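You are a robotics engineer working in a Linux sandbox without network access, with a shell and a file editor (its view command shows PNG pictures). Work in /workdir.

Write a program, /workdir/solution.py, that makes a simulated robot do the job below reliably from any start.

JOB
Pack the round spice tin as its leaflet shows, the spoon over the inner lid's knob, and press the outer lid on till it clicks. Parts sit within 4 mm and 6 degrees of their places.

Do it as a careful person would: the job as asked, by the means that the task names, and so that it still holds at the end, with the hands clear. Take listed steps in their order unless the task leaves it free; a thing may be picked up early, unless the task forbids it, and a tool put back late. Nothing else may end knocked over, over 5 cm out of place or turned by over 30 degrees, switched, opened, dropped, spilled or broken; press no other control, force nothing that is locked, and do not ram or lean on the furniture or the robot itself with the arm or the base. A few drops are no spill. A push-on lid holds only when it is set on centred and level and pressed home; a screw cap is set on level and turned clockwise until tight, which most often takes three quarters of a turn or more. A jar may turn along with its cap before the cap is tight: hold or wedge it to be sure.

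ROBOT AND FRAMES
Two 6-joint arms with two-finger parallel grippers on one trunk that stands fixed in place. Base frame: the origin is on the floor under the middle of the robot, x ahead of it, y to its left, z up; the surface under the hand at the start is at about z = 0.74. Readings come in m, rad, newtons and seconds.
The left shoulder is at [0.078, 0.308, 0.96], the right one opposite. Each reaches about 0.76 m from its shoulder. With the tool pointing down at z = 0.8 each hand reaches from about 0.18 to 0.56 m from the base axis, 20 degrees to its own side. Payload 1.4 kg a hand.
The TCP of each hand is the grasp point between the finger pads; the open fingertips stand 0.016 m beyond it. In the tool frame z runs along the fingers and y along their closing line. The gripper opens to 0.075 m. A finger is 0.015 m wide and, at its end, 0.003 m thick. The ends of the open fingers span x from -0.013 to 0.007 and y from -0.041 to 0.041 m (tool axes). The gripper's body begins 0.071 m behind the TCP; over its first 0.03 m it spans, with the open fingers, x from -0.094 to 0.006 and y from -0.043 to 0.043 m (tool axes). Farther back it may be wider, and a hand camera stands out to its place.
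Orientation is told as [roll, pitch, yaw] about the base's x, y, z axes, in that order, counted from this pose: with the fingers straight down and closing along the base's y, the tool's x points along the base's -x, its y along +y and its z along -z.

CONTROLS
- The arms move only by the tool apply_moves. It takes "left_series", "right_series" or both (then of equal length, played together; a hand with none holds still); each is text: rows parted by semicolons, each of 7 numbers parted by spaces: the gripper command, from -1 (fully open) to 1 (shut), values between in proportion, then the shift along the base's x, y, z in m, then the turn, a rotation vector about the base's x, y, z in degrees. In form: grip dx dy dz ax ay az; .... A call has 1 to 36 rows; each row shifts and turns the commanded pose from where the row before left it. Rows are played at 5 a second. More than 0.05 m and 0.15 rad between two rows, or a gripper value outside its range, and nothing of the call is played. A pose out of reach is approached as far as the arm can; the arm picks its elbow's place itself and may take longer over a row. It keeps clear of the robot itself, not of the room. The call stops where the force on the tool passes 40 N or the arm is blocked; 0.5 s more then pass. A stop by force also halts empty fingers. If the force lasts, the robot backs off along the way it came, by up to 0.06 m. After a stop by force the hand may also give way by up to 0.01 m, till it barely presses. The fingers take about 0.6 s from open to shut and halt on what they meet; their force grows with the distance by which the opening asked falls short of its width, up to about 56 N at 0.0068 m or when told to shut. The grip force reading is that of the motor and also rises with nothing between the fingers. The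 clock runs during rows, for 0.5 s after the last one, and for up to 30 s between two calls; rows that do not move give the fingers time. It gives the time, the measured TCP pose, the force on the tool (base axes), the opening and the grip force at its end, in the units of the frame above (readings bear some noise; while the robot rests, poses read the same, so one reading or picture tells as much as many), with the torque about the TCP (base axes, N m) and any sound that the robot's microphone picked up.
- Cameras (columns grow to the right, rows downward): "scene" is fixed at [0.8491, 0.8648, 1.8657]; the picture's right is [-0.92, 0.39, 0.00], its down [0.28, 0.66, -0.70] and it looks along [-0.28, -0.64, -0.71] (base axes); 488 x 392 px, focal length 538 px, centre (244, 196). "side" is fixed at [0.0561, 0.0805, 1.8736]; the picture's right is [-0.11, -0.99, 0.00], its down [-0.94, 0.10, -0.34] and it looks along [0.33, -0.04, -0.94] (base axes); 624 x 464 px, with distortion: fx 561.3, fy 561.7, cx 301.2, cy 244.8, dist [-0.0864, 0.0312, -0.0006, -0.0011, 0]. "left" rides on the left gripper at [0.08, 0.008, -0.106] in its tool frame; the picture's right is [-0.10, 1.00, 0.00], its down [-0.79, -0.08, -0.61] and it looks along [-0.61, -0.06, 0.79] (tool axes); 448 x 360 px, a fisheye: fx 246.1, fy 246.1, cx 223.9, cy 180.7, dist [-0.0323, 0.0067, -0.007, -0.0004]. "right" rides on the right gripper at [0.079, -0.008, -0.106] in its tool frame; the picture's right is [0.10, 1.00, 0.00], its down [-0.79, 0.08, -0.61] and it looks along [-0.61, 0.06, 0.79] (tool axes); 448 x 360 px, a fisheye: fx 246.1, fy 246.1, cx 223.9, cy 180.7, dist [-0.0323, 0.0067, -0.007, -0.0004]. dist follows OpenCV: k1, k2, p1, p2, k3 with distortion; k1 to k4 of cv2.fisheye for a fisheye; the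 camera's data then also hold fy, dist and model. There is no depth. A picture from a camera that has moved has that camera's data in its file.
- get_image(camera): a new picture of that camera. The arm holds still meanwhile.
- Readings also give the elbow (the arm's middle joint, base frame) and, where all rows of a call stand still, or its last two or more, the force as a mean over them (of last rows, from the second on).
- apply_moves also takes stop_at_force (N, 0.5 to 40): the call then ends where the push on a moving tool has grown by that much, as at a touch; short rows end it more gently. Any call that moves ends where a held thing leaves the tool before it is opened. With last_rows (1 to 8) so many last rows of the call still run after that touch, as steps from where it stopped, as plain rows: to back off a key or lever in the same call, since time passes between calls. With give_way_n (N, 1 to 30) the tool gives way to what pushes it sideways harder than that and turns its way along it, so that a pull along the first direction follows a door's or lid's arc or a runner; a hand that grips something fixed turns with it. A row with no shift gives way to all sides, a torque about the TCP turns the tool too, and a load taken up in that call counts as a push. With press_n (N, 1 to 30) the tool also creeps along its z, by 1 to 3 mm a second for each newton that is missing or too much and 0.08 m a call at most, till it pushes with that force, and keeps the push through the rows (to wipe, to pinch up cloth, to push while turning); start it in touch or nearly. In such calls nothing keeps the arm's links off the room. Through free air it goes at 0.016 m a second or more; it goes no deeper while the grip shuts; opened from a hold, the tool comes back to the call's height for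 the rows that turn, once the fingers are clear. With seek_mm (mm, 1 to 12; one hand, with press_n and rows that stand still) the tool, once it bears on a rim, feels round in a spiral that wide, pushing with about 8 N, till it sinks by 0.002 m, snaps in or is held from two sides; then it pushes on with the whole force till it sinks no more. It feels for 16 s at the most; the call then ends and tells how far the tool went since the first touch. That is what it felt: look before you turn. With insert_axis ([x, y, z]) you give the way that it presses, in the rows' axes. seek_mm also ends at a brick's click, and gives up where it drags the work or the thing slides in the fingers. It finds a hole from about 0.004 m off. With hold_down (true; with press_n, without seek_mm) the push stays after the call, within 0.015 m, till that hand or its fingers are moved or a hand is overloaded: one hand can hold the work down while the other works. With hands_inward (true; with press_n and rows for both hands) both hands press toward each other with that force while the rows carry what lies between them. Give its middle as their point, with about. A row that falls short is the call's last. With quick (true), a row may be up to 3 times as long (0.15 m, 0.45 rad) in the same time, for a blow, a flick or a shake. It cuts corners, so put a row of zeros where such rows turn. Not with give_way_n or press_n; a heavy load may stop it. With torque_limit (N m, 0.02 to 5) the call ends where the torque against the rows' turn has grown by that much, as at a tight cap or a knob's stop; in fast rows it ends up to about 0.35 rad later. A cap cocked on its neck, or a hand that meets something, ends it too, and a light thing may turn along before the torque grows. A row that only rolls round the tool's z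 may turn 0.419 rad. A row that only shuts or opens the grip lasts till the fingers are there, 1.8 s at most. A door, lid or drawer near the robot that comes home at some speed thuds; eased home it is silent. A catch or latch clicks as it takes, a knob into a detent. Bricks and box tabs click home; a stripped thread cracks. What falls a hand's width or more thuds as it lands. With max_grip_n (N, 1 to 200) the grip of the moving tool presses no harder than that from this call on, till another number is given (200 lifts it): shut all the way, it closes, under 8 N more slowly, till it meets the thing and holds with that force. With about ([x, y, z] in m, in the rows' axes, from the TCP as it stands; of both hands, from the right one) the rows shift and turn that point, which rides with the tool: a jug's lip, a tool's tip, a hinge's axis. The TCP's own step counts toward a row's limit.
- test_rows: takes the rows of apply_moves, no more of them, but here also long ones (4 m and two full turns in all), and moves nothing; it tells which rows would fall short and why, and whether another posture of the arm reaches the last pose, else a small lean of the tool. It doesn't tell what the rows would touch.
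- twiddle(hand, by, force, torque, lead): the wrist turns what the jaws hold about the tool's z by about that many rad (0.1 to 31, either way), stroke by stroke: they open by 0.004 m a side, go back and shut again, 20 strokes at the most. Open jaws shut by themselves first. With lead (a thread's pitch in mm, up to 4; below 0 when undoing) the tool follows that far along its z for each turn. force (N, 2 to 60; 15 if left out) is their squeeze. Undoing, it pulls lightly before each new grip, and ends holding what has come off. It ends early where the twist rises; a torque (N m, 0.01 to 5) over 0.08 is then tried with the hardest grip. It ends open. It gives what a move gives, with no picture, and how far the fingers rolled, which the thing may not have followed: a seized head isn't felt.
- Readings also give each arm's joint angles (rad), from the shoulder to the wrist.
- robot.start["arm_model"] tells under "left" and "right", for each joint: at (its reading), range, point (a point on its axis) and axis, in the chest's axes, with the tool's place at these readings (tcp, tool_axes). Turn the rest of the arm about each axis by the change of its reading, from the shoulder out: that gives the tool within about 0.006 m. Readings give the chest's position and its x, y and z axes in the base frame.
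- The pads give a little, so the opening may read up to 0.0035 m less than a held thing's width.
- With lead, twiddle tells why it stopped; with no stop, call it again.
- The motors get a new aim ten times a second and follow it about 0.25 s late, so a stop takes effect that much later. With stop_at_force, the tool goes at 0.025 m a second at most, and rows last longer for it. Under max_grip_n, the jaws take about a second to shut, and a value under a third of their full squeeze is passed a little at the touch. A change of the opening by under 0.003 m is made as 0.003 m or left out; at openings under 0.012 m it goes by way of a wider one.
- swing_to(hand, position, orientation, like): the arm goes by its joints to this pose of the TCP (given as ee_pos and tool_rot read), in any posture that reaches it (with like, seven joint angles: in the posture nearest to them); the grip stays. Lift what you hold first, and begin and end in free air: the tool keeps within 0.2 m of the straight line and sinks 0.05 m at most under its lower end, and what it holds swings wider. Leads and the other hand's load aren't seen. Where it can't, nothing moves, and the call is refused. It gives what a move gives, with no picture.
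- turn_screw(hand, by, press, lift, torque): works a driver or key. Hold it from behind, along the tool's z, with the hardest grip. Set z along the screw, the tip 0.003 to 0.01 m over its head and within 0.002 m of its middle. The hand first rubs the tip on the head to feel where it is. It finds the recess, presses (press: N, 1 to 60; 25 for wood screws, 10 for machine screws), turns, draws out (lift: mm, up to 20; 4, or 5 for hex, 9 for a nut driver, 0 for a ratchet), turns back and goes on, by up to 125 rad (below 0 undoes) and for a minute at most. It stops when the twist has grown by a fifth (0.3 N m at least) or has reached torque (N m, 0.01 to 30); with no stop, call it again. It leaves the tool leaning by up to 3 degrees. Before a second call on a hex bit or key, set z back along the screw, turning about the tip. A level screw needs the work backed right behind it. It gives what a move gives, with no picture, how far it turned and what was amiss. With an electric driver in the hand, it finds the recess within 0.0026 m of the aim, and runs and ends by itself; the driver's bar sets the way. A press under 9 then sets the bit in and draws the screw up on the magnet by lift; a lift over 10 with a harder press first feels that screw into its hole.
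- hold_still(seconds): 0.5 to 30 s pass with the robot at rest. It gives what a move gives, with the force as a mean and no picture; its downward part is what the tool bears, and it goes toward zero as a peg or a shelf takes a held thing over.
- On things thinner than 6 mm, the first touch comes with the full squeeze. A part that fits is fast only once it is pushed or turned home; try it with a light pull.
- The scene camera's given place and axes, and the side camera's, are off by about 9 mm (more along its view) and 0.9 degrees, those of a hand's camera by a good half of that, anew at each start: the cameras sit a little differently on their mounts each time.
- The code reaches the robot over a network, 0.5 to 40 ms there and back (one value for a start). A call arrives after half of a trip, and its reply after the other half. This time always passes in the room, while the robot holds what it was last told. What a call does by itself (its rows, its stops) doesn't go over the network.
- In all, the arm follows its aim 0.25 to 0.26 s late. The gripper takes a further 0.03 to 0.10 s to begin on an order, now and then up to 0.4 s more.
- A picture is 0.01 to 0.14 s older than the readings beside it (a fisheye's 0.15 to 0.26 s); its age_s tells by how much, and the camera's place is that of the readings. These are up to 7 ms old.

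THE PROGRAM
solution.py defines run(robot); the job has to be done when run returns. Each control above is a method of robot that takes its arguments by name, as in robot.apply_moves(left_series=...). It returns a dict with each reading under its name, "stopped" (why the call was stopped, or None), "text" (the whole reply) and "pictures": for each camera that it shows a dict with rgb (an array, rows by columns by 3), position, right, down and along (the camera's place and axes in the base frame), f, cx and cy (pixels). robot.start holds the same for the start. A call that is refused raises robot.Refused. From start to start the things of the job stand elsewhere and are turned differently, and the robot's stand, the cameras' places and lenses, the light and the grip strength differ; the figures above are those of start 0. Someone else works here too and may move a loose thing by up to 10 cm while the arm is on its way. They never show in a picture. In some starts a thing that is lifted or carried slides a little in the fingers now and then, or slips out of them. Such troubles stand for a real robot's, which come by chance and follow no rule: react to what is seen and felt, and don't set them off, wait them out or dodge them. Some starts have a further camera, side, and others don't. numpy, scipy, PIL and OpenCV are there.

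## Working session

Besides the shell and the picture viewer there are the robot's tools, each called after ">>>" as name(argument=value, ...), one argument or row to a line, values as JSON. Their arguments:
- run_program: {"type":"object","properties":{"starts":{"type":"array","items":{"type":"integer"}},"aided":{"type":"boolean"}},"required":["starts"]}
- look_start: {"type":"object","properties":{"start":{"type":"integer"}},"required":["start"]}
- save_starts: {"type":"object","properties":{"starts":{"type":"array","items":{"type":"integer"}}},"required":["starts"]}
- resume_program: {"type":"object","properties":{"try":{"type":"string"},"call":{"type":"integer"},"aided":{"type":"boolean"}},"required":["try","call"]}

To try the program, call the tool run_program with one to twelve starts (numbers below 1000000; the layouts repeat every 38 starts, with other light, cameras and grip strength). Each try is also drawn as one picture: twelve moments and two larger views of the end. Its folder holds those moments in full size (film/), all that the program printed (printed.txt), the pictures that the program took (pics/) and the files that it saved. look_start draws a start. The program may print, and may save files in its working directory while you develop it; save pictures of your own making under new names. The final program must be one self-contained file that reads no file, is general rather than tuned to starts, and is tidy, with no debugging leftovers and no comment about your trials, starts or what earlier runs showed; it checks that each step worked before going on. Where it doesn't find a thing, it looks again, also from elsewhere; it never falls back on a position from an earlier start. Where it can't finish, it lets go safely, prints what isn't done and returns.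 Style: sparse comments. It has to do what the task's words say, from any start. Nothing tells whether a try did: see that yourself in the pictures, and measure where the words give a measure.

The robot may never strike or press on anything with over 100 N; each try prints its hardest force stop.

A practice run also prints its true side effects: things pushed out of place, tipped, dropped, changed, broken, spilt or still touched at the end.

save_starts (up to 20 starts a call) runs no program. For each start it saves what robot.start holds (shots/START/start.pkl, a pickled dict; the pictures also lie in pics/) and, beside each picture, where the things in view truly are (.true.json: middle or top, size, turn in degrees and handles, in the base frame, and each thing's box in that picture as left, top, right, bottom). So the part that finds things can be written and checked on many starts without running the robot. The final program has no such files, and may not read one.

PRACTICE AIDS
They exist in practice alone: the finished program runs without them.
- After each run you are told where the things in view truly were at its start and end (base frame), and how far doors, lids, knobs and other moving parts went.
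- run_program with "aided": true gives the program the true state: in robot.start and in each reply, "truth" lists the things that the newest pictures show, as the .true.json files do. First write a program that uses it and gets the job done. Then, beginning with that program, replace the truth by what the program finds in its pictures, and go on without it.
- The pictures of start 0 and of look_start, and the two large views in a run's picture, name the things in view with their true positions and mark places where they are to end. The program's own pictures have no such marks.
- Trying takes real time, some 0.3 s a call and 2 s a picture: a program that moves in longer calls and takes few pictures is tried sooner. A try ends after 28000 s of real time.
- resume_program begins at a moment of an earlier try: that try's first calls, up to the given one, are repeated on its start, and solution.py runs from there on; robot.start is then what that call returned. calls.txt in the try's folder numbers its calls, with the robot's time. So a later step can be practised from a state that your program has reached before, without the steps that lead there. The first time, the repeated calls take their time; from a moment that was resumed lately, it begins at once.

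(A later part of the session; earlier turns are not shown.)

```bash
cd /workdir; cat src/60_plan.py src/70_job.py
```

```text
# ---------------------------------------------------------------- planning

TRAVEL_HEIGHT = 0.072
PITCHES = np.radians([-20, -10, 0, 8, 15, 20, 25, 30, 35, 40, 45, 50, 56])
HEADINGS = np.radians(np.arange(-110, 111, 10))
RELAY_COST = 3.0

Carry = collections.namedtuple("Carry", "cost arm grip pitch turned yaw spot")
NO_CARRY = Carry(np.inf, *[None] * 6)


def hand_points(opening):
    z = -np.sort(-np.r_[np.arange(0.016, -0.024, -0.004), np.linspace(-0.024, -0.062, 6)])
    front, back, thickness = (np.interp(-z, -FINGER_SECTIONS[:, 0], FINGER_SECTIONS[:, k]) for k in (1, 2, 3))
    finger = np.vstack([np.c_[front + k * (back - front), opening / 2 + outer * thickness, z]
                        for k, outer in ((0, 0), (0, 1), (0.5, 1), (1, 1))])
    return np.vstack([finger, finger * [1, -1, 1], HAND_BODY])


class Room:
    """What stands in a hand's way, each thing taken as solid down to the table.

    A wall runs along the table's right edge, and the things of another job stand beyond its left edge.
    """

    def __init__(self, scene, without=None):
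        things = [t for t in scene.things if t.known and t is not without and not isinstance(t.carrier, Arm)
                  and (t.carrier or t is scene.tin or not t.doubted)]
        self.solids = np.array([[*t.pose.out(np.array([x, 0, top])), radius, t.shape is TIN]
                                for t in things for x, radius, _, top in t.shape.solids]).reshape(-1, 5)
        self.leaflet = scene.leaflet.pose if scene.leaflet.known else None
        self.table, self.wall = scene.table, scene.table[0, 1] - 0.012

    def clearance(self, points, centre=None):
        """The least gap around each set of points; about a centre inside the tin, that is hollow."""
        x, y, z = np.moveaxis(points, -1, 0)
        gap = np.minimum(np.maximum(x - BEAM_FRONT, z - BEAM_TOP), y - self.wall)
        for beyond in (0.04, 0.16):
            gap = np.minimum(gap, np.maximum(self.table[1, 1] - y, z - TABLE - 2 * beyond) + beyond)
        for *middle, top, radius, hollow in self.solids:
            across = np.hypot(x - middle[0], y - middle[1]) - radius
            if hollow and centre is not None and norm(centre - middle) < radius:
                across = -across - 0.002
            gap = np.minimum(gap, np.maximum(across, z - top))
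        if self.leaflet:
            x, y, z = np.moveaxis(self.leaflet.into(points), -1, 0)
            slope = (z * LEAFLET_DEPTH - x * LEAFLET_HEIGHT) / np.hypot(LEAFLET_DEPTH, LEAFLET_HEIGHT)
            gap = np.minimum(gap, np.max([np.abs(y) - LEAFLET_HALF, slope, z - LEAFLET_HEIGHT], 0) - 0.008)
        return gap.min(-1)

    def gaps(self, poses, points, centre=None):
        return self.clearance(np.array([pose.out(points) for pose in poses]), centre)


def lift_strain(arm, tool):
    return arm.strain(tool) + arm.strain(tool.moved(TRAVEL_HEIGHT * UP), 0.01) / 2


def ways(arm, room, pose, grips, fine=False):
    """The cost and the turn of each way to hold a thing at this pose. Round things count the best turn alone."""
    outward, best = bearing(pose.p - shoulder(arm.hand)), {}
    for grip in grips:
        holds = []
        for pitch, turned in itertools.product(PITCHES, outward + HEADINGS if grip.turns is None else grip.turns):
            tool = pose @ grip.hold(turned, pitch)
            cost = lift_strain(arm, tool) + ((pitch - 0.15) / (0.25 if fine else 0.5)) ** 2
            if cost < np.inf and grip.pitches[0] < pitch < grip.pitches[1]:
                holds.append((cost, pitch, turned, tool))
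        if holds:
            points = hand_points(grip.width + 0.005 if fine else grip.opening)
            gaps = room.gaps([tool for *_, tool in holds], points, pose.p[:2])
            for (cost, pitch, turned, _), gap in zip(holds, gaps + (0.006 if fine else 0.0)):
                cost += 30 * np.exp(-gap / 0.003) + 2 * np.exp(-gap / 0.012) + grip.cost
                key = grip, pitch, None if grip.turns is None else turned
                if gap > 0.002 and cost < best.get(key, (np.inf,))[0]:
                    best[key] = cost, turned
    return best


def link(arm, here, there, goal, spot=None):
    """The cheapest carry between two sets of ways."""
    carries = [Carry(here[key][0] + there[key][0], arm, key[0], key[1], here[key][1],
                     bearing(goal.R[:, 0]) + (there[key][1] if key[2] is None else 0.0), spot)
               for key in here if key in there]
    return min(carries, key=lambda carry: carry.cost, default=NO_CARRY)


def free_spots(room, thing, arm, count):
    """Roomy places on the table that this arm and the right one reach with ease."""
    radius = min(thing.shape.radius, 0.095)
    near, far = np.maximum(room.table[0] + radius + 0.015, [0.27, -0.42]), np.minimum(room.table[1] - radius, [0.58, 0.24])
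    x, y = np.meshgrid(np.arange(near[0], far[0], 0.015), np.arange(near[1], far[1], 0.015))
    places = np.stack([x.ravel(), y.ravel(), np.full(x.size, TABLE)], 1)
    gap = room.clearance(places[:, None] + circle(radius, 0.0, 16))
    stretch = sum((np.linalg.norm((places - shoulder(hand))[:, :2], axis=1) - 0.38) ** 2 for hand in {arm.hand, "right"})
    votes = np.where(gap > 0.015, 10 + np.minimum(gap, 0.06) / 0.02 - stretch / 0.01, -1)
    return places[peaks(places, votes, 0, 0.05, count)]


def plan_carry(scene, thing, goal):
    """How to bring a thing to its goal in the tin: at once with the right hand, or by way of a free spot."""
    right, room, shape = scene.arms["right"], Room(scene, thing), thing.shape
    packed = scene.in_tin(thing.xy)
    at_goal = ways(right, room, goal, shape.grips[:1], fine=True)
    here = {arm: ways(arm, room, thing.frame, shape.grips, packed) for arm in scene.arms.values()}
    best = link(right, here[right], at_goal, goal)
    for arm in here:
        if min([cost for cost, _ in here[arm].values()], default=np.inf) + RELAY_COST > best.cost:
            continue
        for spot in free_spots(room, thing, arm, 4):
            outward = bearing(spot - shoulder("right"))
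            for yaw in outward + np.radians([0, 45, -45, 90, -90]) if shape is SPOON else [0.0]:
                pose = Pose(spot - at(along(yaw) * BOWL / 2 * (shape is SPOON), 0), rz(yaw))
                first = link(arm, here[arm], ways(arm, room, pose, shape.grips), pose, pose.p)
                second = link(right, ways(right, room, pose, shape.grips[:1]), at_goal, goal)
                if first.cost + second.cost + RELAY_COST < best.cost:
                    best = first._replace(cost=first.cost + second.cost + RELAY_COST)
    if best.cost == np.inf:
        raise Trouble("no hand can get at it")
    return best


def plan_rescue(scene, thing):
    """How to take a thing that has fallen, so that it can be stood up, or at least be turned part of the way."""
    room, pose, best = Room(scene, thing), thing.pose, NO_CARRY
    grips = thing.shape.grips + SIDE_GRIPS * (thing in scene.cups)
    for arm, grip in itertools.product(scene.arms.values(), grips):
        turns = bearing(pose.R[2]) + np.radians(np.arange(0, 360, 10)) if grip.turns is None else grip.turns
        points = hand_points(min(grip.opening, grip.width + 0.012))
        for turned, pitch in itertools.product(turns, np.radians(np.arange(-150, 210, 10))):
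            tool = pose @ grip.hold(turned, pitch)
            lean, left_over = tilt(-tool.R), max(0, pitch - 0.8, -pitch - 0.4)
            cost = grip.cost + (lean / 0.5) ** 2 + (tool.R[2, 1] / 0.25) ** 2 + 30 * min(left_over, 1) ** 2 + 5 * left_over
            if lean < 1.05 and grip.pitches[0] < pitch < grip.pitches[1] and cost < best.cost:
                gap = min(room.gaps([tool], points, pose.p[:2])[0], 3 * (tool.out(points)[:, 2].min() - TABLE))
                cost += lift_strain(arm, tool) + 15 * np.exp(-gap / 0.003)
                if gap > -0.006 and cost < best.cost:
                    best = Carry(cost, arm, grip, pitch, turned, None, None)
    if best is NO_CARRY:
        raise Trouble("no hand can get at it where it fell")
    return best


def plan_rest(scene, arm):
    """The pose in which to set the load down on a free spot, as upright as the arm allows."""
    room, local, points, best = Room(scene), arm.load.local, hand_points(OPEN), (np.inf, None)
    for spot in free_spots(room, arm.load, arm, 5):
        for heading, pitch in itertools.product(bearing(spot - shoulder(arm.hand)) + HEADINGS[1::2], [-0.9, -0.7, -0.5, *PITCHES]):
            rest = Pose(spot, tool_axes(heading, pitch) @ local.R)
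            rest = rest.moved((TABLE - rest.out(arm.load.shape.hull)[:, 2].min()) * UP)
            tool = rest @ local.inv()
            cost = lift_strain(arm, tool) + (tilt(rest.R) / 0.15) ** 2
            if cost < best[0] and room.gaps([tool], points)[0] > 0.008:
                best = cost, rest
    if best[1] is None:
        raise Trouble("there is no free spot to set it down")
    return best[1]


def ways_between(arm, a, b):
    """Poses to pass: none, one drawn in toward the robot, or those that the joints pass on their own."""
    straight = line(arm.hand, a, b, 0.02)
    middle = straight[(len(straight) - 1) // 2]
    inward = at(np.array([0.40, -0.15 * SIDE[arm.hand]]) - middle.p[:2], 0)
    joints = np.linspace(arm.joints_for(a), arm.joints_for(b), 7)[1:-1]
    return [[], [middle.moved(0.4 * inward)], [middle.moved(inward)],
            [arm.true_pose(q, 0.0, arm.belief[arm.hand]) for q in joints]]


def plan_route(scene, arm, goal):
    """Poses that lead to the goal: straight up, over all that stands about, and straight down."""
    points, room, best = hand_points(arm.width), Room(scene), (-np.inf, None)
    if arm.load:
        points = np.vstack([points, arm.pose.into(arm.load.hull)])
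    enough = np.clip(room.gaps([arm.pose, goal], points).min() - 0.002, 0.004, 0.013)
    for height in TABLE + TRAVEL_HEIGHT + np.array([0, 0.02, 0.05, 0.09, 0.13]):
        a, b = (pose.moved(max(0, height - pose.out(points)[:, 2].min()) * UP) for pose in (arm.pose, goal))
        for passed in ways_between(arm, a, b):
            path = [pose for start, end in zip([a, *passed], [*passed, b]) for pose in line(arm.hand, start, end, 0.02)]
            over_table = [pose.out(points)[:, 2].min() - TABLE - 0.03 for pose in path]
            short = np.array([max(0.0, 0.02 - arm.leeway(pose)[1].min()) for pose in path])
            gap = min(0.013, (np.minimum(room.gaps(path, points), over_table) - 0.25 * short).min())
            if gap > 0 and gap - 0.1 * short.max() > best[0] + 0.001:
                best = gap - 0.1 * short.max(), [a, *passed, b, goal]
            if best[0] >= enough:
                return best[1]
    if best[1] is None:
        raise Trouble(f"there is no clear way for the {arm.hand} hand")
    return best[1]


def visible_share(scene, arm, tool, thing):
    return in_sight(scene.pictures[arm.hand], tool @ arm.mount, thing.hull, []).mean()


def plan_viewpoint(scene, arm, point, way):
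    """A pose from which the camera sees the point from about this way, clear of the fingers; None if there is none."""
    room, points, outward, best = Room(scene), hand_points(OPEN), bearing(point - shoulder(arm.hand)), (np.inf, None)
    aims = 0.24 * unit(np.array([[0, -0.33, 1], [0, -0.55, 1], [0.5, -0.3, 1], [-0.5, -0.3, 1]]))
    for heading, pitch, aim in itertools.product(HEADINGS[1::2], np.radians([-15, 0, 12, 24, 36]), aims):
        R = tool_axes(outward + heading, pitch)
        tool = Pose(point - R @ arm.mount.out(aim), R)
        tool = tool.moved(max(0.0, TABLE + 0.115 - tool.out(points)[:, 2].min()) * UP)
        cost = arm.strain(tool) + (pitch / 0.4) ** 2 + (norm(unit(tool.out(arm.mount.p) - point) - unit(way)) / 0.12) ** 2
        if cost < best[0] and room.gaps([tool], points)[0] > 0.02:
            shown = in_sight(scene.pictures[arm.hand], tool @ arm.mount, point + circle(0.04, 0.0, 12), [])
            best = min(best, (cost + 30 * (1 - shown.mean()), tool), key=lambda option: option[0])
    return best[1]

# ---------------------------------------------------------------- handling

PARK = {"right": Pose([0.28, -0.37, 0.98], tool_axes(-0.1)), "left": Pose([0.28, 0.43, 0.98], tool_axes(0.5))}
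# Position, heading and pitch of the poses from which the hands look over the table.
VANTAGES = {"right": [(0.40, -0.25, 0.98, 0, 0), (0.29, -0.26, 0.99, 0, 0), (0.55, -0.35, 0.95, 0, 18),
                      (0.48, -0.14, 0.96, 25, 10), (0.31, -0.06, 0.99, 10, 0)],
            "left": [(0.30, 0.14, 0.99, -10, 0), (0.42, 0.16, 0.97, 0, 5), (0.55, 0.20, 0.95, 0, 22),
                     (0.46, 0.05, 0.95, -30, 15), (0.31, 0.03, 0.97, -70, 5)]}


class Handling:
    """Looking for, taking and setting down the things, each step checked by eye and by feel."""

    def __init__(self, robot):
        self.scene = Scene(robot)
        self.tin, self.right = self.scene.tin, self.scene.arms["right"]
        self.random = np.random.default_rng(1)

    def park(self, arm):
        if norm(arm.pose.p - PARK[arm.hand].p) > 0.03:
            arm.travel(*plan_route(self.scene, arm, PARK[arm.hand]))

    def go(self, arm, pose):
        for other in self.scene.arms.values():
            if other is not arm:
                self.park(other)
        arm.travel(*plan_route(self.scene, arm, pose))

    def calibrate(self, arm):
        for attempt in range(4):
            mount, match = calibrate_mount(arm.hand, self.scene.pictures[arm.hand], arm.width)
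            if match > 0.6:
                arm.mount = mount
                return
            x, y, z, heading, pitch = VANTAGES[arm.hand][attempt]
            self.go(arm, Pose([x, y, z], tool_axes(*np.radians([heading, pitch]))))
            self.scene.picture(arm)
        raise Trouble(f"the {arm.hand} camera does not show its fingers")

    def found(self, names):
        return all(thing and (thing.carrier or thing.sightings > 1) for thing in map(self.scene.get, names))

    def survey(self, names, thorough=False):
        """Look over the whole table, from other poses each time round, till these things are found."""
        for scatter in (0.0 if thorough else 0.5, 1.0, 1.0):
            for hand, vantages in VANTAGES.items():
                arm = self.scene.arms[hand]
                for vantage in vantages:
                    if self.found(names) and not thorough:
                        return
                    x, y, z, heading, pitch = vantage + scatter * self.random.uniform(-1, 1, 5) * [0.04, 0.05, 0.02, 25, 4]
                    pose = Pose([x, y, z], tool_axes(*np.radians([heading, pitch])))
                    if arm.strain(pose) < np.inf and Room(self.scene).gaps([pose], hand_points(OPEN))[0] > 0.02:
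                        self.go(arm, pose)
                        view = self.scene.look(arm, search=True)
                        if thorough:
                            self.scene.find_leaflet(view)
            thorough = False
        if not self.found(names):
            raise Trouble("not found: " + ", ".join(name for name in names if not self.found([name])))

    def inspect(self, arm, point, way=UP, search=False):
        pose = plan_viewpoint(self.scene, arm, point, way)
        if pose:
            self.go(arm, pose)
            return self.scene.look(arm, search)

    def search_near(self, name, xy):
        """Look around a place from several sides, for the thing standing and then for it fallen."""
        arm, views = self.scene.arms["right" if xy[1] < 0.06 else "left"], []
        turned = self.random.uniform(0, 2 * np.pi)
        for way in (UP, *circle(0.5, 1.0, 3) @ rz(turned)):
            if self.found([name]):
                return
            views += filter(None, [self.inspect(arm, at(xy, TABLE + 0.03), way, search=True)])
        if self.found([name]) or name == "tin" or not views:
            return
        _, pose = self.scene.find_fallen(views, name, xy, 0.17)
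        middle, axis = pose.out(0.02 * UP), at(along(bearing(pose.R[:, 2])), 0)
        views = list(filter(None, [self.inspect(arm, middle, way, search=True) for way in (UP + axis, UP - axis, UP)]))
        if views and not self.found([name]):
            support, pose = self.scene.find_fallen(views, name, middle[:2], 0.03)
            if support > 0.3:
                self.scene.accept_fallen(views, name, pose)

    def locate(self, name):
        """The thing of this name; if it is not where it was, look around there and then everywhere."""
        if name in self.scene.last_places:
            self.search_near(name, self.scene.last_places[name])
        self.survey([name])
        return self.scene.get(name)

    def take(self, name, carry):
        arm, grip, thing = carry.arm, carry.grip, self.scene.get(name)
        planned, tight = thing.frame, self.scene.in_tin(thing.xy) and thing in self.scene.cups

        def grasp(height):
            return (thing.frame @ grip.hold(carry.turned, carry.pitch)).moved(height * UP)

        def check():
            self.scene.look(arm)
            moved = twist_between(planned, thing.frame)
            if self.scene.get(name) is not thing or norm(moved[:2]) > 0.012 or abs(moved[5]) > 0.2:
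                raise Trouble("it is no longer where it was")

        arm.open(grip.width + 0.008 if tight else grip.opening)
        above = thing.hull[:, 2].max() - grasp(0.0).out(FINGERTIP)[2] + 0.008
        if visible_share(self.scene, arm, grasp(above + 0.04), thing) < 0.5:
            self.inspect(arm, thing.hull.mean(0))
        self.go(arm, grasp(above + 0.04))
        check()
        arm.move(grasp(above))
        check()
        arm.settle(grasp(above), 0.0012 if tight else 0.003, 0.005, 3)
        arm.move(grasp(0.0))
        if arm.miss(grasp(0.0))[2] < -0.007 or not (arm.settle(grasp(0.0), 0.0025, 0.002) or norm(arm.miss(grasp(0.0))) < 0.005):
            raise Trouble("the fingers did not get around it")
        arm.shut(grip.force)
        if abs(arm.width - grip.width) > 0.0035:
            raise Trouble(f"the fingers closed to {arm.width * 1000:.0f} mm instead of on it")
        self.scene.grasped(arm, thing, grip)
        clear = np.maximum(np.array([BEAM_FRONT + 0.014, Room(self.scene).wall + 0.02]) - thing.hull[:, :2].min(0), 0)
        low = arm.pose.moved(at(clear, 0.01))
        arm.move(low, low.moved(max(0.015, TABLE + TRAVEL_HEIGHT - 0.01 - thing.hull[:, 2].min()) * UP))
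        self.watch(arm)

    def watch(self, arm):
        """See how the load sits in the fingers."""
        view = self.scene.look(arm)
        if view.misses(arm.load) and abs(arm.width - arm.held_width) > 0.0015:
            raise Trouble("it has shifted in the fingers")

    @staticmethod
    def holding(arm, pose):
        """The tool's pose that brings the load to this pose."""
        return pose @ arm.load.pose.inv() @ arm.pose

    def align(self, arm, goal, across):
        """Bring the load to its goal in the air, till a new picture shows it there."""
        for _ in range(3):
            arm.settle(self.holding(arm, goal()), across, 0.0025)
            self.watch(arm)
            if norm((goal().p - arm.load.pose.p)[:2]) < 1.3 * across:
                return

    def pass_edge(self, arm, goal, edge, below, across):
        """Lower the load past an edge that is so high above its goal, to so far below that edge."""
        for attempt in range(7):
            scatter = 0.0012 * (attempt > 1) * along(2.4 * attempt)
            self.align(arm, lambda: goal().moved(at(scatter, edge + 0.005)), across)
            arm.move(self.holding(arm, goal().moved(at(scatter, edge - below))))
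            if arm.load.pose.p[2] < goal().p[2] + edge - min(below / 2, 0.005):
                return
        raise Trouble("it does not go in")

    def land(self, arm, goal, across, look=True):
        """Go down the last millimetres till the load stands; returns how far above its goal it stays."""
        if look:
            arm.move(self.holding(arm, goal().moved(0.005 * UP)))
            self.watch(arm)
        for _ in range(3):
            arm.move(self.holding(arm, goal()))
            miss = goal().p - arm.load.pose.p
            if norm(miss[:2]) < across and miss[2] > -0.002:
                break
        return -miss[2]

    def release(self, arm, z, carrier, play):
        arm.open(arm.width + play)
        self.scene.released(arm, z, carrier)
        arm.move(arm.pose.moved(0.015 * UP), arm.pose.moved(0.055 * UP), step=0.008)
        return self.scene.look(arm)

    def set_down(self, arm, spot):
        self.go(arm, self.holding(arm, spot.moved(0.055 * UP)))
        self.watch(arm)
        if Room(self.scene).clearance(spot.out(arm.load.shape.hull)) < 0.008:
            raise Trouble("the spot to set it down is taken")
        self.land(arm, lambda: spot, 0.01)
        self.release(arm, TABLE, None, 0.018)

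    def stand_up(self, name):
        """The thing of this name, standing; if it has fallen, it is first set upright on a free spot."""
        for _ in range(3):
            thing = self.locate(name)
            if not thing.fallen:
                return thing
            carry = plan_rescue(self.scene, thing)
            self.take(name, carry)
            self.set_down(carry.arm, plan_rest(self.scene, carry.arm))
        raise Trouble("it does not stand")

    def free_hands(self):
        """Set down what is still held, and take note of what has slipped."""
        for arm in self.scene.arms.values():
            if arm.load and abs(arm.width - arm.held_width) < 0.005:
                self.set_down(arm, plan_rest(self.scene, arm))
            elif arm.load:
                self.scene.lose(arm.load)
                arm.load = None
                arm.move(arm.pose.moved(max(0.01, TABLE + 0.13 - arm.pose.p[2]) * UP))
                arm.open()
            elif arm.grip > 0.9:
                arm.open(arm.width + 0.02)

    def nudge(self, cup, goal):
        """Slide a cup along the floor of the tin with the fingertips spread inside its rim."""
        arm, grip = self.right, Grip(0, CUP_HEIGHT - 0.006, 0.022, 0.022, 0)
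        outward = bearing(cup.pose.p - shoulder(arm.hand))
        holds = [grip.hold(outward + turned, pitch) for turned in HEADINGS[6:-6] for pitch in PITCHES[2:8]]
        hold = min(holds, key=lambda hold: arm.strain(cup.frame @ hold) + 5 * (1 + hold.R[2, 2]))
        arm.open(grip.opening)
        self.go(arm, (cup.frame @ hold).moved(0.04 * UP))
        self.scene.look(arm)
        arm.settle((cup.frame @ hold).moved(0.012 * UP), 0.003, 0.003)
        arm.settle(cup.frame @ hold, 0.0015, 0.0015, 3)
        arm.open(0.040)
        shift = at((goal().p - cup.pose.p)[:2], 0)
        cup.put(Pose(cup.pose.p + shift), slack(0.002, 0.0004, 0.003), self.tin)
        arm.settle((cup.frame @ hold).moved(0.0006 * unit(shift)), 0.0008, 0.003)
        arm.open(grip.opening)
        arm.move(arm.pose.moved(0.05 * UP))
        self.scene.look(arm)
```

```bash
cd /workdir; cat src/80_pack.py src/90_run.py; cat exp/dbg.py exp/drop3.py; ls tools exp runs
```

```text
# ---------------------------------------------------------------- the job

RING = 0.058
SEATS = {**dict.fromkeys(SPICES, FLOOR), "inner lid": 0.046, "spoon": 0.049, "outer lid": 0.045}
# The leaflet's places around the salt, clockwise from above, and the way that the spoon's bowl points.
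BEARINGS = {name: -k * np.pi / 3 for k, name in enumerate(SPICES) if k}
BEARINGS["spoon"] = BEARINGS["coriander"]
# What has to be seen in its place before a thing goes in.
BEFORE = {**{name: NAMES[1:k] for k, name in enumerate(NAMES)}, "spoon": ["inner lid"], "outer lid": ["spoon"]}


class GaveUp(Exception):
    """A thing could not be packed, though it was tried again and again."""


class Packing(Handling):
    def __init__(self, robot):
        super().__init__(robot)
        self.clicked, self.attempts = False, collections.Counter()

    def ring_turn(self, without=None):
        """The turn of the ring of cups in the tin's frame: as they stand, or at first as suits the arm."""
        ways_out = [cup.local.p[:2] @ rz(BEARINGS[name])[:2, :2] for name, cup in self.scene.spices.items()
                    if name in BEARINGS and name != without and cup.carrier is self.tin]
        if ways_out:
            return bearing(np.sum(ways_out, 0))
        return bearing(self.tin.pose.into(self.tin.pose.p * 2 - shoulder("right"))) - 0.7

    def seat(self, name, counted=False):
        """Where a thing belongs, in the base frame, going by the other cups or with its own place counted."""
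        angle = self.ring_turn(None if counted else name) + BEARINGS.get(name, 0.0)
        xy = RING * along(angle) * (name in BEARINGS and name in SPICES)
        if name == "spoon":
            xy = self.scene.inner.local.p[:2]
        pose = self.tin.pose @ Pose(at(xy, SEATS[name]), rz(angle))
        return Pose(pose.p, rz(bearing(pose.R[:, 0]) if name == "spoon" else 0.0))

    def fetch(self, name):
        """End with the thing in the right hand, held as its seat needs; returns its yaw at the seat."""
        for _ in range(3):
            thing = self.stand_up(name)
            self.locate("tin")
            carry = plan_carry(self.scene, thing, self.seat(name))
            self.take(name, carry)
            if carry.spot is None:
                return carry.yaw
            self.set_down(carry.arm, Pose(carry.spot, rz(carry.yaw)))
        raise Trouble("it cannot be taken the right way")

    def pack(self, name):
        arm, yaw = self.right, self.fetch(name)
        thing, planned = arm.load, self.seat(name)

        def goal():
            seat = self.seat(name)
            if self.tin.doubted or norm(seat.p - planned.p) > 0.02:
                raise Trouble("the tin is no longer where it was")
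            return seat if name == "spoon" else Pose(seat.p, rz(yaw))

        if name == "outer lid":
            return self.close(arm, goal)
        edge = (SEATS["inner lid"] + INNER_LID.height if name == "spoon" else TIN.height) - SEATS[name]
        self.go(arm, self.holding(arm, goal().moved((edge + 0.012) * UP)))
        self.watch(arm)
        if name in SPICES:
            inward = at(unit(self.tin.xy - planned.p[:2]), 0) * (name != "salt")
            self.pass_edge(arm, lambda: goal().moved(0.003 * inward), edge, 0.005, 0.0015)
            self.pass_edge(arm, lambda: self.gap(goal()), CUP_HEIGHT, 0.012, 0.001)
        else:
            self.pass_edge(arm, goal, edge, 0.007, 0.0008)
        if self.land(arm, goal, 0.0012, look=name != "inner lid") > 0.007:
            raise Trouble("something is in the way of setting it down")
        self.release(arm, TABLE + SEATS[name], self.tin, 0.006 if name in SPICES else 0.012)

    def gap(self, seat):
        """The place near a seat where a cup has most room between its neighbours and the wall."""
        places = np.vstack([circle(r, 0.0, 16)[:, :2] for r in (0, 0.0007, 0.0014, 0.002, 0.003)]) + seat.p[:2]
        gaps = [TIN_INSIDE - CUP_RADIUS - np.linalg.norm(places - self.tin.xy, axis=1), np.full(len(places), 0.003)]
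        gaps += [np.linalg.norm(places - cup.xy, axis=1) - 2 * CUP_RADIUS for cup in self.scene.cups if cup.carrier is self.tin]
        best = (np.min(gaps, 0) - 0.2 * np.linalg.norm(places - seat.p[:2], axis=1)).argmax()
        return Pose(at(places[best], seat.p[2]), seat.R)

    def offsets(self):
        """How far each packed cup is from its place."""
        return {name: norm(self.seat(name, True).p[:2] - cup.xy) for name, cup in self.scene.spices.items()
                if cup.carrier is self.tin}

    def tidy(self):
        for _ in range(0 if self.scene.inner.carrier else 5):
            name, offset = max(self.offsets().items(), key=lambda item: item[1], default=(None, 0.0))
            if offset < 0.0023:
                return
            self.nudge(self.scene.spices[name], lambda: self.seat(name))

    def close(self, arm, goal):
        edge, lid = TIN.height - SEATS["outer lid"], arm.load
        # The lid hides the tin from the camera, so the tin is sighted with the lid held beyond it.
        beyond = at(along(heading_of(arm.hand, self.holding(arm, goal()))), 0)
        views = [self.holding(arm, goal().moved(reach * beyond + 0.035 * UP)) for reach in (0.07, 0.05, 0.03, 0.0)]
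        self.go(arm, next((pose for pose in views if arm.strain(pose) < np.inf
                           and Room(self.scene).gaps([pose], hand_points(arm.width))[0] > 0.005), views[-1]))
        self.watch(arm)
        arm.move(self.holding(arm, goal().moved(0.028 * UP)))
        self.align(arm, lambda: goal().moved((edge + 0.004) * UP), 0.0008)
        aim, arm.snapped = np.zeros(3), False
        for _ in range(6):
            arm.move(self.holding(arm, goal().moved(aim - 0.006 * UP)))
            self.watch(arm)
            lean = lid.pose.R[:2, 2]
            if lid.pose.p[2] < goal().p[2] + 0.0035 and norm(lean) < 0.03:
                break
            aim = aim - 0.002 * at(unit(lean), 0)
        for force in (8, 16, 22, 27, 32, 37):
            if not arm.snapped:
                arm.push(arm.reading.out(FINGERTIP), -force * UP)
        self.clicked = arm.snapped
        arm.push(arm.reading.out(FINGERTIP), np.zeros(3))
        self.release(arm, TABLE + SEATS["outer lid"], self.tin, 0.02)
        if not arm.snapped:
            raise Trouble("it did not click")

    def confirm(self, thing):
        """Look at a packed thing till a picture shows it; it is lost if they show that it is not there."""
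        for way in (UP, *circle(0.4, 1.0, 3)):
            if thing.sightings:
                return
            self.inspect(self.right, thing.hull.mean(0), way)
        if thing.doubted:
            self.scene.lose(thing)

    def in_place(self, name):
        """Whether the thing is seen in its seat, or so near to it that a cup only needs a nudge."""
        if name == "outer lid":
            return self.clicked
        if self.scene.get(name) and self.scene.get(name).carrier:
            self.confirm(self.scene.get(name))
        thing = self.locate(name)
        miss, limit = twist_between(thing.frame, self.seat(name)), 0.01 if name in SPICES else 0.004
        if norm(miss[:2]) > limit or abs(miss[2]) > 0.004 or norm(miss[3:]) > 0.06:
            return False
        if not thing.carrier:
            seated = Pose(at(thing.xy, TABLE + SEATS[name]), rz(bearing(thing.pose.R[:, 0])))
            thing.put(seated, slack(0.002, 0.0004, 0.003), self.tin)
        return True

    def see_to(self, name):
        """Pack the thing unless it is in its place, and start afresh whenever a step fails."""
        while True:
            try:
                self.free_hands()
                if self.in_place(name):
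                    return
                if self.attempts[name] < 8:
                    self.stand_up(name)
                    self.locate("tin")
                    for earlier in BEFORE[name]:
                        self.see_to(earlier)
                    self.tidy()
                    self.pack(name)
            except Trouble as trouble:
                print(f"{name}: {trouble}")
                if self.scene.get(name):
                    self.scene.get(name).sightings = 0
            self.attempts[name] += 1
            if self.attempts[name] > 8:
                raise GaveUp(f"the {name} could not be put in its place")

    def run(self):
        for arm in self.scene.arms.values():
            self.calibrate(arm)
        self.survey(NAMES, thorough=True)
        for name in NAMES[1:]:
            self.see_to(name)

    def withdraw(self):
        """Leave both hands empty and clear of the things."""
        for step in (self.free_hands, self.free_hands, *[lambda a=arm: self.park(a) for arm in self.scene.arms.values()]):
            try:
                step()
            except Trouble as trouble:
                print(f"On withdrawing: {trouble}")

    def left_to_do(self):
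        return [name for name in NAMES[1:] if name == "outer lid" and not self.clicked
                or not (self.scene.get(name) and self.scene.get(name).carrier is self.tin)]

def run(robot):
    job = Packing(robot)
    try:
        job.run()
    except (Trouble, GaveUp, np.linalg.LinAlgError) as trouble:
        print(f"Stopped: {trouble}")
    job.withdraw()
    left = job.left_to_do()
    print("Not packed: " + ", ".join(left) if left else "The tin is packed and its lid has clicked.")
import pickle, time, sys, traceback
TRUE_NAME={'tin':'round spice tin','inner lid':'flat inner lid','outer lid':'deep outer lid','spoon':'brass spice spoon',**{n:n+' cup' for n in SPICES}}
def f1(v): return '['+' '.join('%5.1f'%x for x in v)+']'
class Rec:
    def __init__(s,robot):
        s.r=robot; s.log=[('start',{},s.slim(robot.start))]; s.last=robot.start; s.start=robot.start; s.Refused=robot.Refused; s.truth={}; s.fresh=set(); s.note(robot.start); s.snaps=[]; s.lines=[]; s.job=None; s.name='tin'; s.tin0=s.true('tin')[0][:2] if s.true('tin') else 0
    def slim(s,out): return {**{k:v for k,v in out.items() if k!='arm_model'},'pictures':{c:{k:v for k,v in p.items() if k!='rgb'} for c,p in out.get('pictures',{}).items()}}
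    def note(s,out):
        for t in out.get('truth',[]): s.truth[t['name']]=t
        if 'truth' in out: s.fresh={t['name'] for t in out['truth']}
    def say(s,*a): s.lines.append('%3d '%(len(s.log)-1)+' '.join(map(str,a)))
    def __getattr__(s,n):
        def f(**k):
            out=getattr(s.r,n)(**k); s.log.append((n,k,s.slim(out))); s.note(out)
            if 'left_ee_pos' in out:
                s.last=out; ex=[l for l in out['text'].split('\n') if l and not l.startswith(('left','right','chest','time','picture','truth','stops so'))]
                if ex and n!='get_image' or out.get('stopped'): s.say('!!',out.get('stopped'),ex)
            return out
        return f
    def true(s,n):
        tr=s.truth.get(TRUE_NAME.get(n))
        if tr:
            yaw=np.radians(tr['yaw']); return at(np.array(tr['centre'][:2])-.0285*(n=='spoon')*along(yaw),tr['foot_top_z'][0]),yaw,tr['tilt']
    def save(s):
        pickle.dump(s.log,open('log.pkl','wb')); pickle.dump(s.snaps,open('snaps.pkl','wb')); open('trace.txt','w').write('\n'.join(s.lines)+'\n')
def state(S):
    B=S.belief; nm={c:n for n,c in S.spices.items()}; sh={TIN:'tin',**{s:n for n,s in CUPS.items()},INNER_LID:'inner',OUTER_LID:'outer',SPOON:'spoon',LEAFLET:'leaflet'}
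    return dict(mean=B.mean.copy(),cov=B.covariance.astype(np.float64),slots=dict(B.slots),
      arms={h:dict(q=a.q,lag=a.lag,width=a.width,mount=(a.mount.p,a.mount.R),reading=(a.reading.p,a.reading.R),load=a.load and a.load.name) for h,a in S.arms.items()},
      things=[dict(key=t.name,name=nm.get(t,t.name),shape=sh[t.shape],rest=(t.rest.p,t.rest.R) if t.known else None,carrier=t.carrier and t.carrier.keys[0],doubted=t.doubted,fallen=t.fallen,sightings=t.sightings,colours=list(t.colours)) for t in S.things+[S.leaflet]])
_look=Scene.look
def look(S,arm,*a,**k):
    rb=S.robot; st=state(S); t0=time.process_time(); v=_look(S,arm,*a,**k); fr=sys._getframe(1); tags=[]
    while fr and len(tags)<3: tags.append(fr.f_code.co_name); fr=fr.f_back
    tag='<'.join(t for t in tags if t not in('run','pack','watch','<genexpr>'))[:22]
    nm={c:n for n,c in S.spices.items()}; st.update(call=len(rb.log)-1,hand=arm.hand,tag=tag,target=rb.name,truth=dict(rb.truth),fresh=set(rb.fresh),after={nm.get(t,t.name):(t.pose.p,t.pose.R,v.match.get(t)) for t in S.things if t.known},cam=(v.camera.p,v.camera.R)); rb.snaps.append(st)
    t=S.spices.get(rb.name) or next((x for x in S.things if x.name==rb.name),None); txt=''
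    if t and t.known and S.tin.known:
        rel=t.pose.p-S.tin.pose.p; txt='%-5s est%s m%.2f/%.2f'%(rb.name[:5],f1(rel*1000),v.match.get(t,-1),v.match.get(S.tin,-1)); tr,tt=rb.true(rb.name),rb.true('tin')
        if t.carrier is arm: txt+=' tilt%.1f'%np.degrees(np.arccos(min(1,t.pose.R[2,2])))
        if tr and tt: txt+=' err%s%s t%d'%(f1((rel-tr[0]+tt[0])*1000),'' if TRUE_NAME[rb.name] in rb.fresh else '(old)',tr[2])+(' yaw%.1f'%np.degrees(wrap(bearing(t.pose.R[:,0])-tr[1])) if t.shape is SPOON else '')
    rb.say(arm.hand[0],'%-22s'%tag,txt,'F%s w%.1f %.1fs'%(f1(arm.force),arm.width*1000,time.process_time()-t0),' '.join('?%s:%.2f'%(nm.get(x,x.name)[:5],v.match[x]) for x in S.things if v.misses(x)))
    return v
Scene.look=look
_pack=Packing.pack
def pack(J,name,*a,**k): J.scene.robot.name=name; return _pack(J,name,*a,**k)
Packing.pack=pack
_plan=plan_carry
def plan_carry(S,t,goal):
    c=_plan(S,t,goal); S.robot.say('PLAN',S.robot.name,c.arm.hand,'cost %.1f pitch %.0f turned %.0f yaw %.0f x %.3f'%(c.cost,np.degrees(c.pitch),np.degrees(c.turned),np.degrees(c.yaw),c.grip.point[0]),'spot',c.spot); return c
_move=Arm.move
def move(a,*P,**k):
    _move(a,*P,**k); m=a.miss(P[-1])@rz(bearing(a.pose.p-shoulder(a.hand))); a.robot.say('  mv',sys._getframe(1).f_code.co_name[:8],'miss',f1(-m*1000),'z %.0f'%(((a.load.pose.p if a.load else a.pose.out(FINGERTIP))[2]-TABLE)*1000),'Fz %.1f'%a.force[2])
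Arm.move=move
_push=Arm.push
def push(a,p,F):
    p0=a.pose.p; _push(a,p,F); a.robot.say('  push',f1(F),'F',f1(a.force),'moved',f1((a.pose.p-p0)*1000))
Arm.push=push
_nudge=Packing.nudge
def nudge(J,cup,goal):
    rb=J.scene.robot; keep=rb.name; rb.name=next(n for n,c in J.scene.spices.items() if c is cup); rb.say('NUDGE',rb.name,f1((goal().p-cup.pose.p)*1000))
    try: _nudge(J,cup,goal)
    finally: rb.name=keep
Packing.nudge=nudge
_ff=Scene.find_fallen
def find_fallen(S,views,name,xy,reach):
    e,pose=_ff(S,views,name,xy,reach); rb=S.robot; tr=rb.truth.get(TRUE_NAME[name]); txt=''
    if tr and rb.true('tin'): txt='err%s true tilt %d'%(f1((pose.out(.021*UP if name in SPICES else np.zeros(3))-S.tin.pose.p+rb.true('tin')[0]-(tr['centre'] if name in SPICES else rb.true(name)[0]))*1000),tr['tilt'])
    print('  fallen',name,len(rb.log),'n%d %.2f tilt %.0f dir %.0f'%(len(views),e,np.degrees(tilt(pose.R)),np.degrees(bearing(pose.R[:,2]))),txt); return e,pose
Scene.find_fallen=find_fallen
def summary(rb):
    if not rb.true('tin'): return
    tin=rb.true('tin')[0]; P={n:rb.true(n)[0]-tin for n in TRUE_NAME if rb.true(n)}
    ring=[n for n in SPICES if n in BEARINGS and norm(P[n][:2])<.08]; a=bearing(np.sum([P[n][:2]@rz(BEARINGS[n])[:2,:2] for n in ring],0)) if ring else 0
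    E={n:norm(P[n][:2]-(RING*along(a+BEARINGS[n]) if n in SPICES and n in BEARINGS else 0))*1000 for n in P if n!='tin'}
    print('ERR',' '.join('%s %.1f'%(n[:3],e) for n,e in E.items()),'spoonyaw %.1f'%np.degrees(wrap(rb.true('spoon')[1]-a-BEARINGS['spoon'])),'z',' '.join('%.0f'%(P[n][2]*1000) for n in ('inner lid','spoon','outer lid')))
def run(robot):
    rb=Rec(robot); t0=time.process_time(); global print; import builtins; plain=builtins.print
    def print(*a,**k): plain(*a,**k); rb.say('>>',*a)
    try: J=rb.job=Packing(rb); main(J,rb) if 'main' in globals() else (J.run(),J.withdraw(),J.left_to_do() and print('LEFT',J.left_to_do()))
    except Exception: print(traceback.format_exc()[-900:])
    finally:
        try: summary(rb)
        except Exception as e: print('no summary',e)
        for l in rb.lines:
            if '!!' in l and 'snap' not in l and 'left the tool' not in l: plain(l[:150])
        print('tin moved %.0f'%(1000*norm(rb.true('tin')[0][:2]-rb.tin0)) if rb.true('tin') else '','nudges',sum('NUDGE' in l for l in rb.lines),'calls',len(rb.log),'pics',len(rb.snaps),'t %.0f cpu %.0f'%(rb.last['time_s'],time.process_time()-t0)); rb.save()
def main(J,rb):
    S=J.scene; rng=np.random.default_rng(int(abs(rb.true('tin')[0][0]*7919+rb.true('tin')[0][1]*104729)*10)%100000)
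    def T(name): t=rb.truth[TRUE_NAME[name]]; return '%s tilt %d'%(f1((np.array(t['centre'])-rb.true('tin')[0])*1000),t['tilt'])
    todo={n:['table','tin'] for n in ('inner lid','spoon','outer lid')}; todo[str(rng.choice(list(SPICES)[2:]))]=['tin']
    real=Packing.pack
    def pack(J,name):
        if not todo.get(name): return real(J,name)
        rb.name=name; mode=todo[name].pop(0); yaw=J.fetch(name); arm=J.right
        if mode=='tin':
            for _ in range(200):
                xy=S.tin.xy+rng.uniform(0,.075)*along(rng.uniform(0,7)); g=Pose(at(xy,TABLE+.075+.01*(name=='outer lid')),rz(bearing(J.seat(name).R[:,0]) if name=='spoon' else yaw))
                if arm.strain(J.holding(arm,g))<12 and xy[0]>.3: break
            J.go(arm,J.holding(arm,g))
        arm.open(); arm.play([],rest=5); S.picture(arm); print('DROP',name,mode,len(rb.log),T(name)); raise Trouble('test')
    Packing.pack=pack
    try: J.run()
    finally: J.withdraw()
exp:
aid.py
base.py
dbg.py
drop.py
drop2.py
drop3.py
e1.py
e2.py
e3.py
e4.py
e5.py
kin.py
rec.py

runs:
003_start2
004_start2
005_start2
006_start0
006_start12
006_start21
006_start7
007_start0
007_start12
007_start7
008_start2
009_start0
010_start1
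010_start12
010_start14
010_start17
010_start23
010_start26
010_start3
010_start30
010_start5
010_start9
011_start0
011_start2
011_start5
011_start9
012_start0
012_start5
013_start0
013_start17
013_start2
013_start3
013_start5
013_start9
014_start0
014_start1
014_start12
014_start17
014_start2
014_start27
014_start3
014_start4
014_start6
014_start7
014_start8
014_start9
015_start0
015_start1
015_start10
015_start11
015_start14
015_start16
015_start2
015_start5
016_start18
016_start19
016_start20
016_start3
016_start6
016_start7
017_start1
017_start17
017_start24
017_start29
017_start33
017_start9

tools:
all_find.sh
anchored.py
build.py
cam.py
collect.py
ed.py
fallen_cases.py
finger.npy
fingers.py
free_cam.py
kin.py
leaf.py
lib.py
raw.py
replay.py
sheet.py
show.py
stack.py
stops.py
t_a.py
t_ba.py
t_band.py
t_box.py
t_contrast.py
t_e2.py
t_e3.py
t_e4.py
t_edge.py
t_ends.py
t_ends2.py
t_ends3.py
t_err.py
t_err2.py
t_fallen.py
t_find.py
t_fric.py
t_fric2.py
t_fric3.py
t_fric5.py
t_fric6.py
t_fric7.py
t_joint.py
t_leaf.py
t_lean.py
t_lid.py
t_mark.py
t_mount.py
t_plan.py
t_prior.py
t_prof.py
t_salt.py
t_show.py
t_sp.py
t_sp2.py
t_true.py
t_wall.py
tr.sh
zoom.py
```

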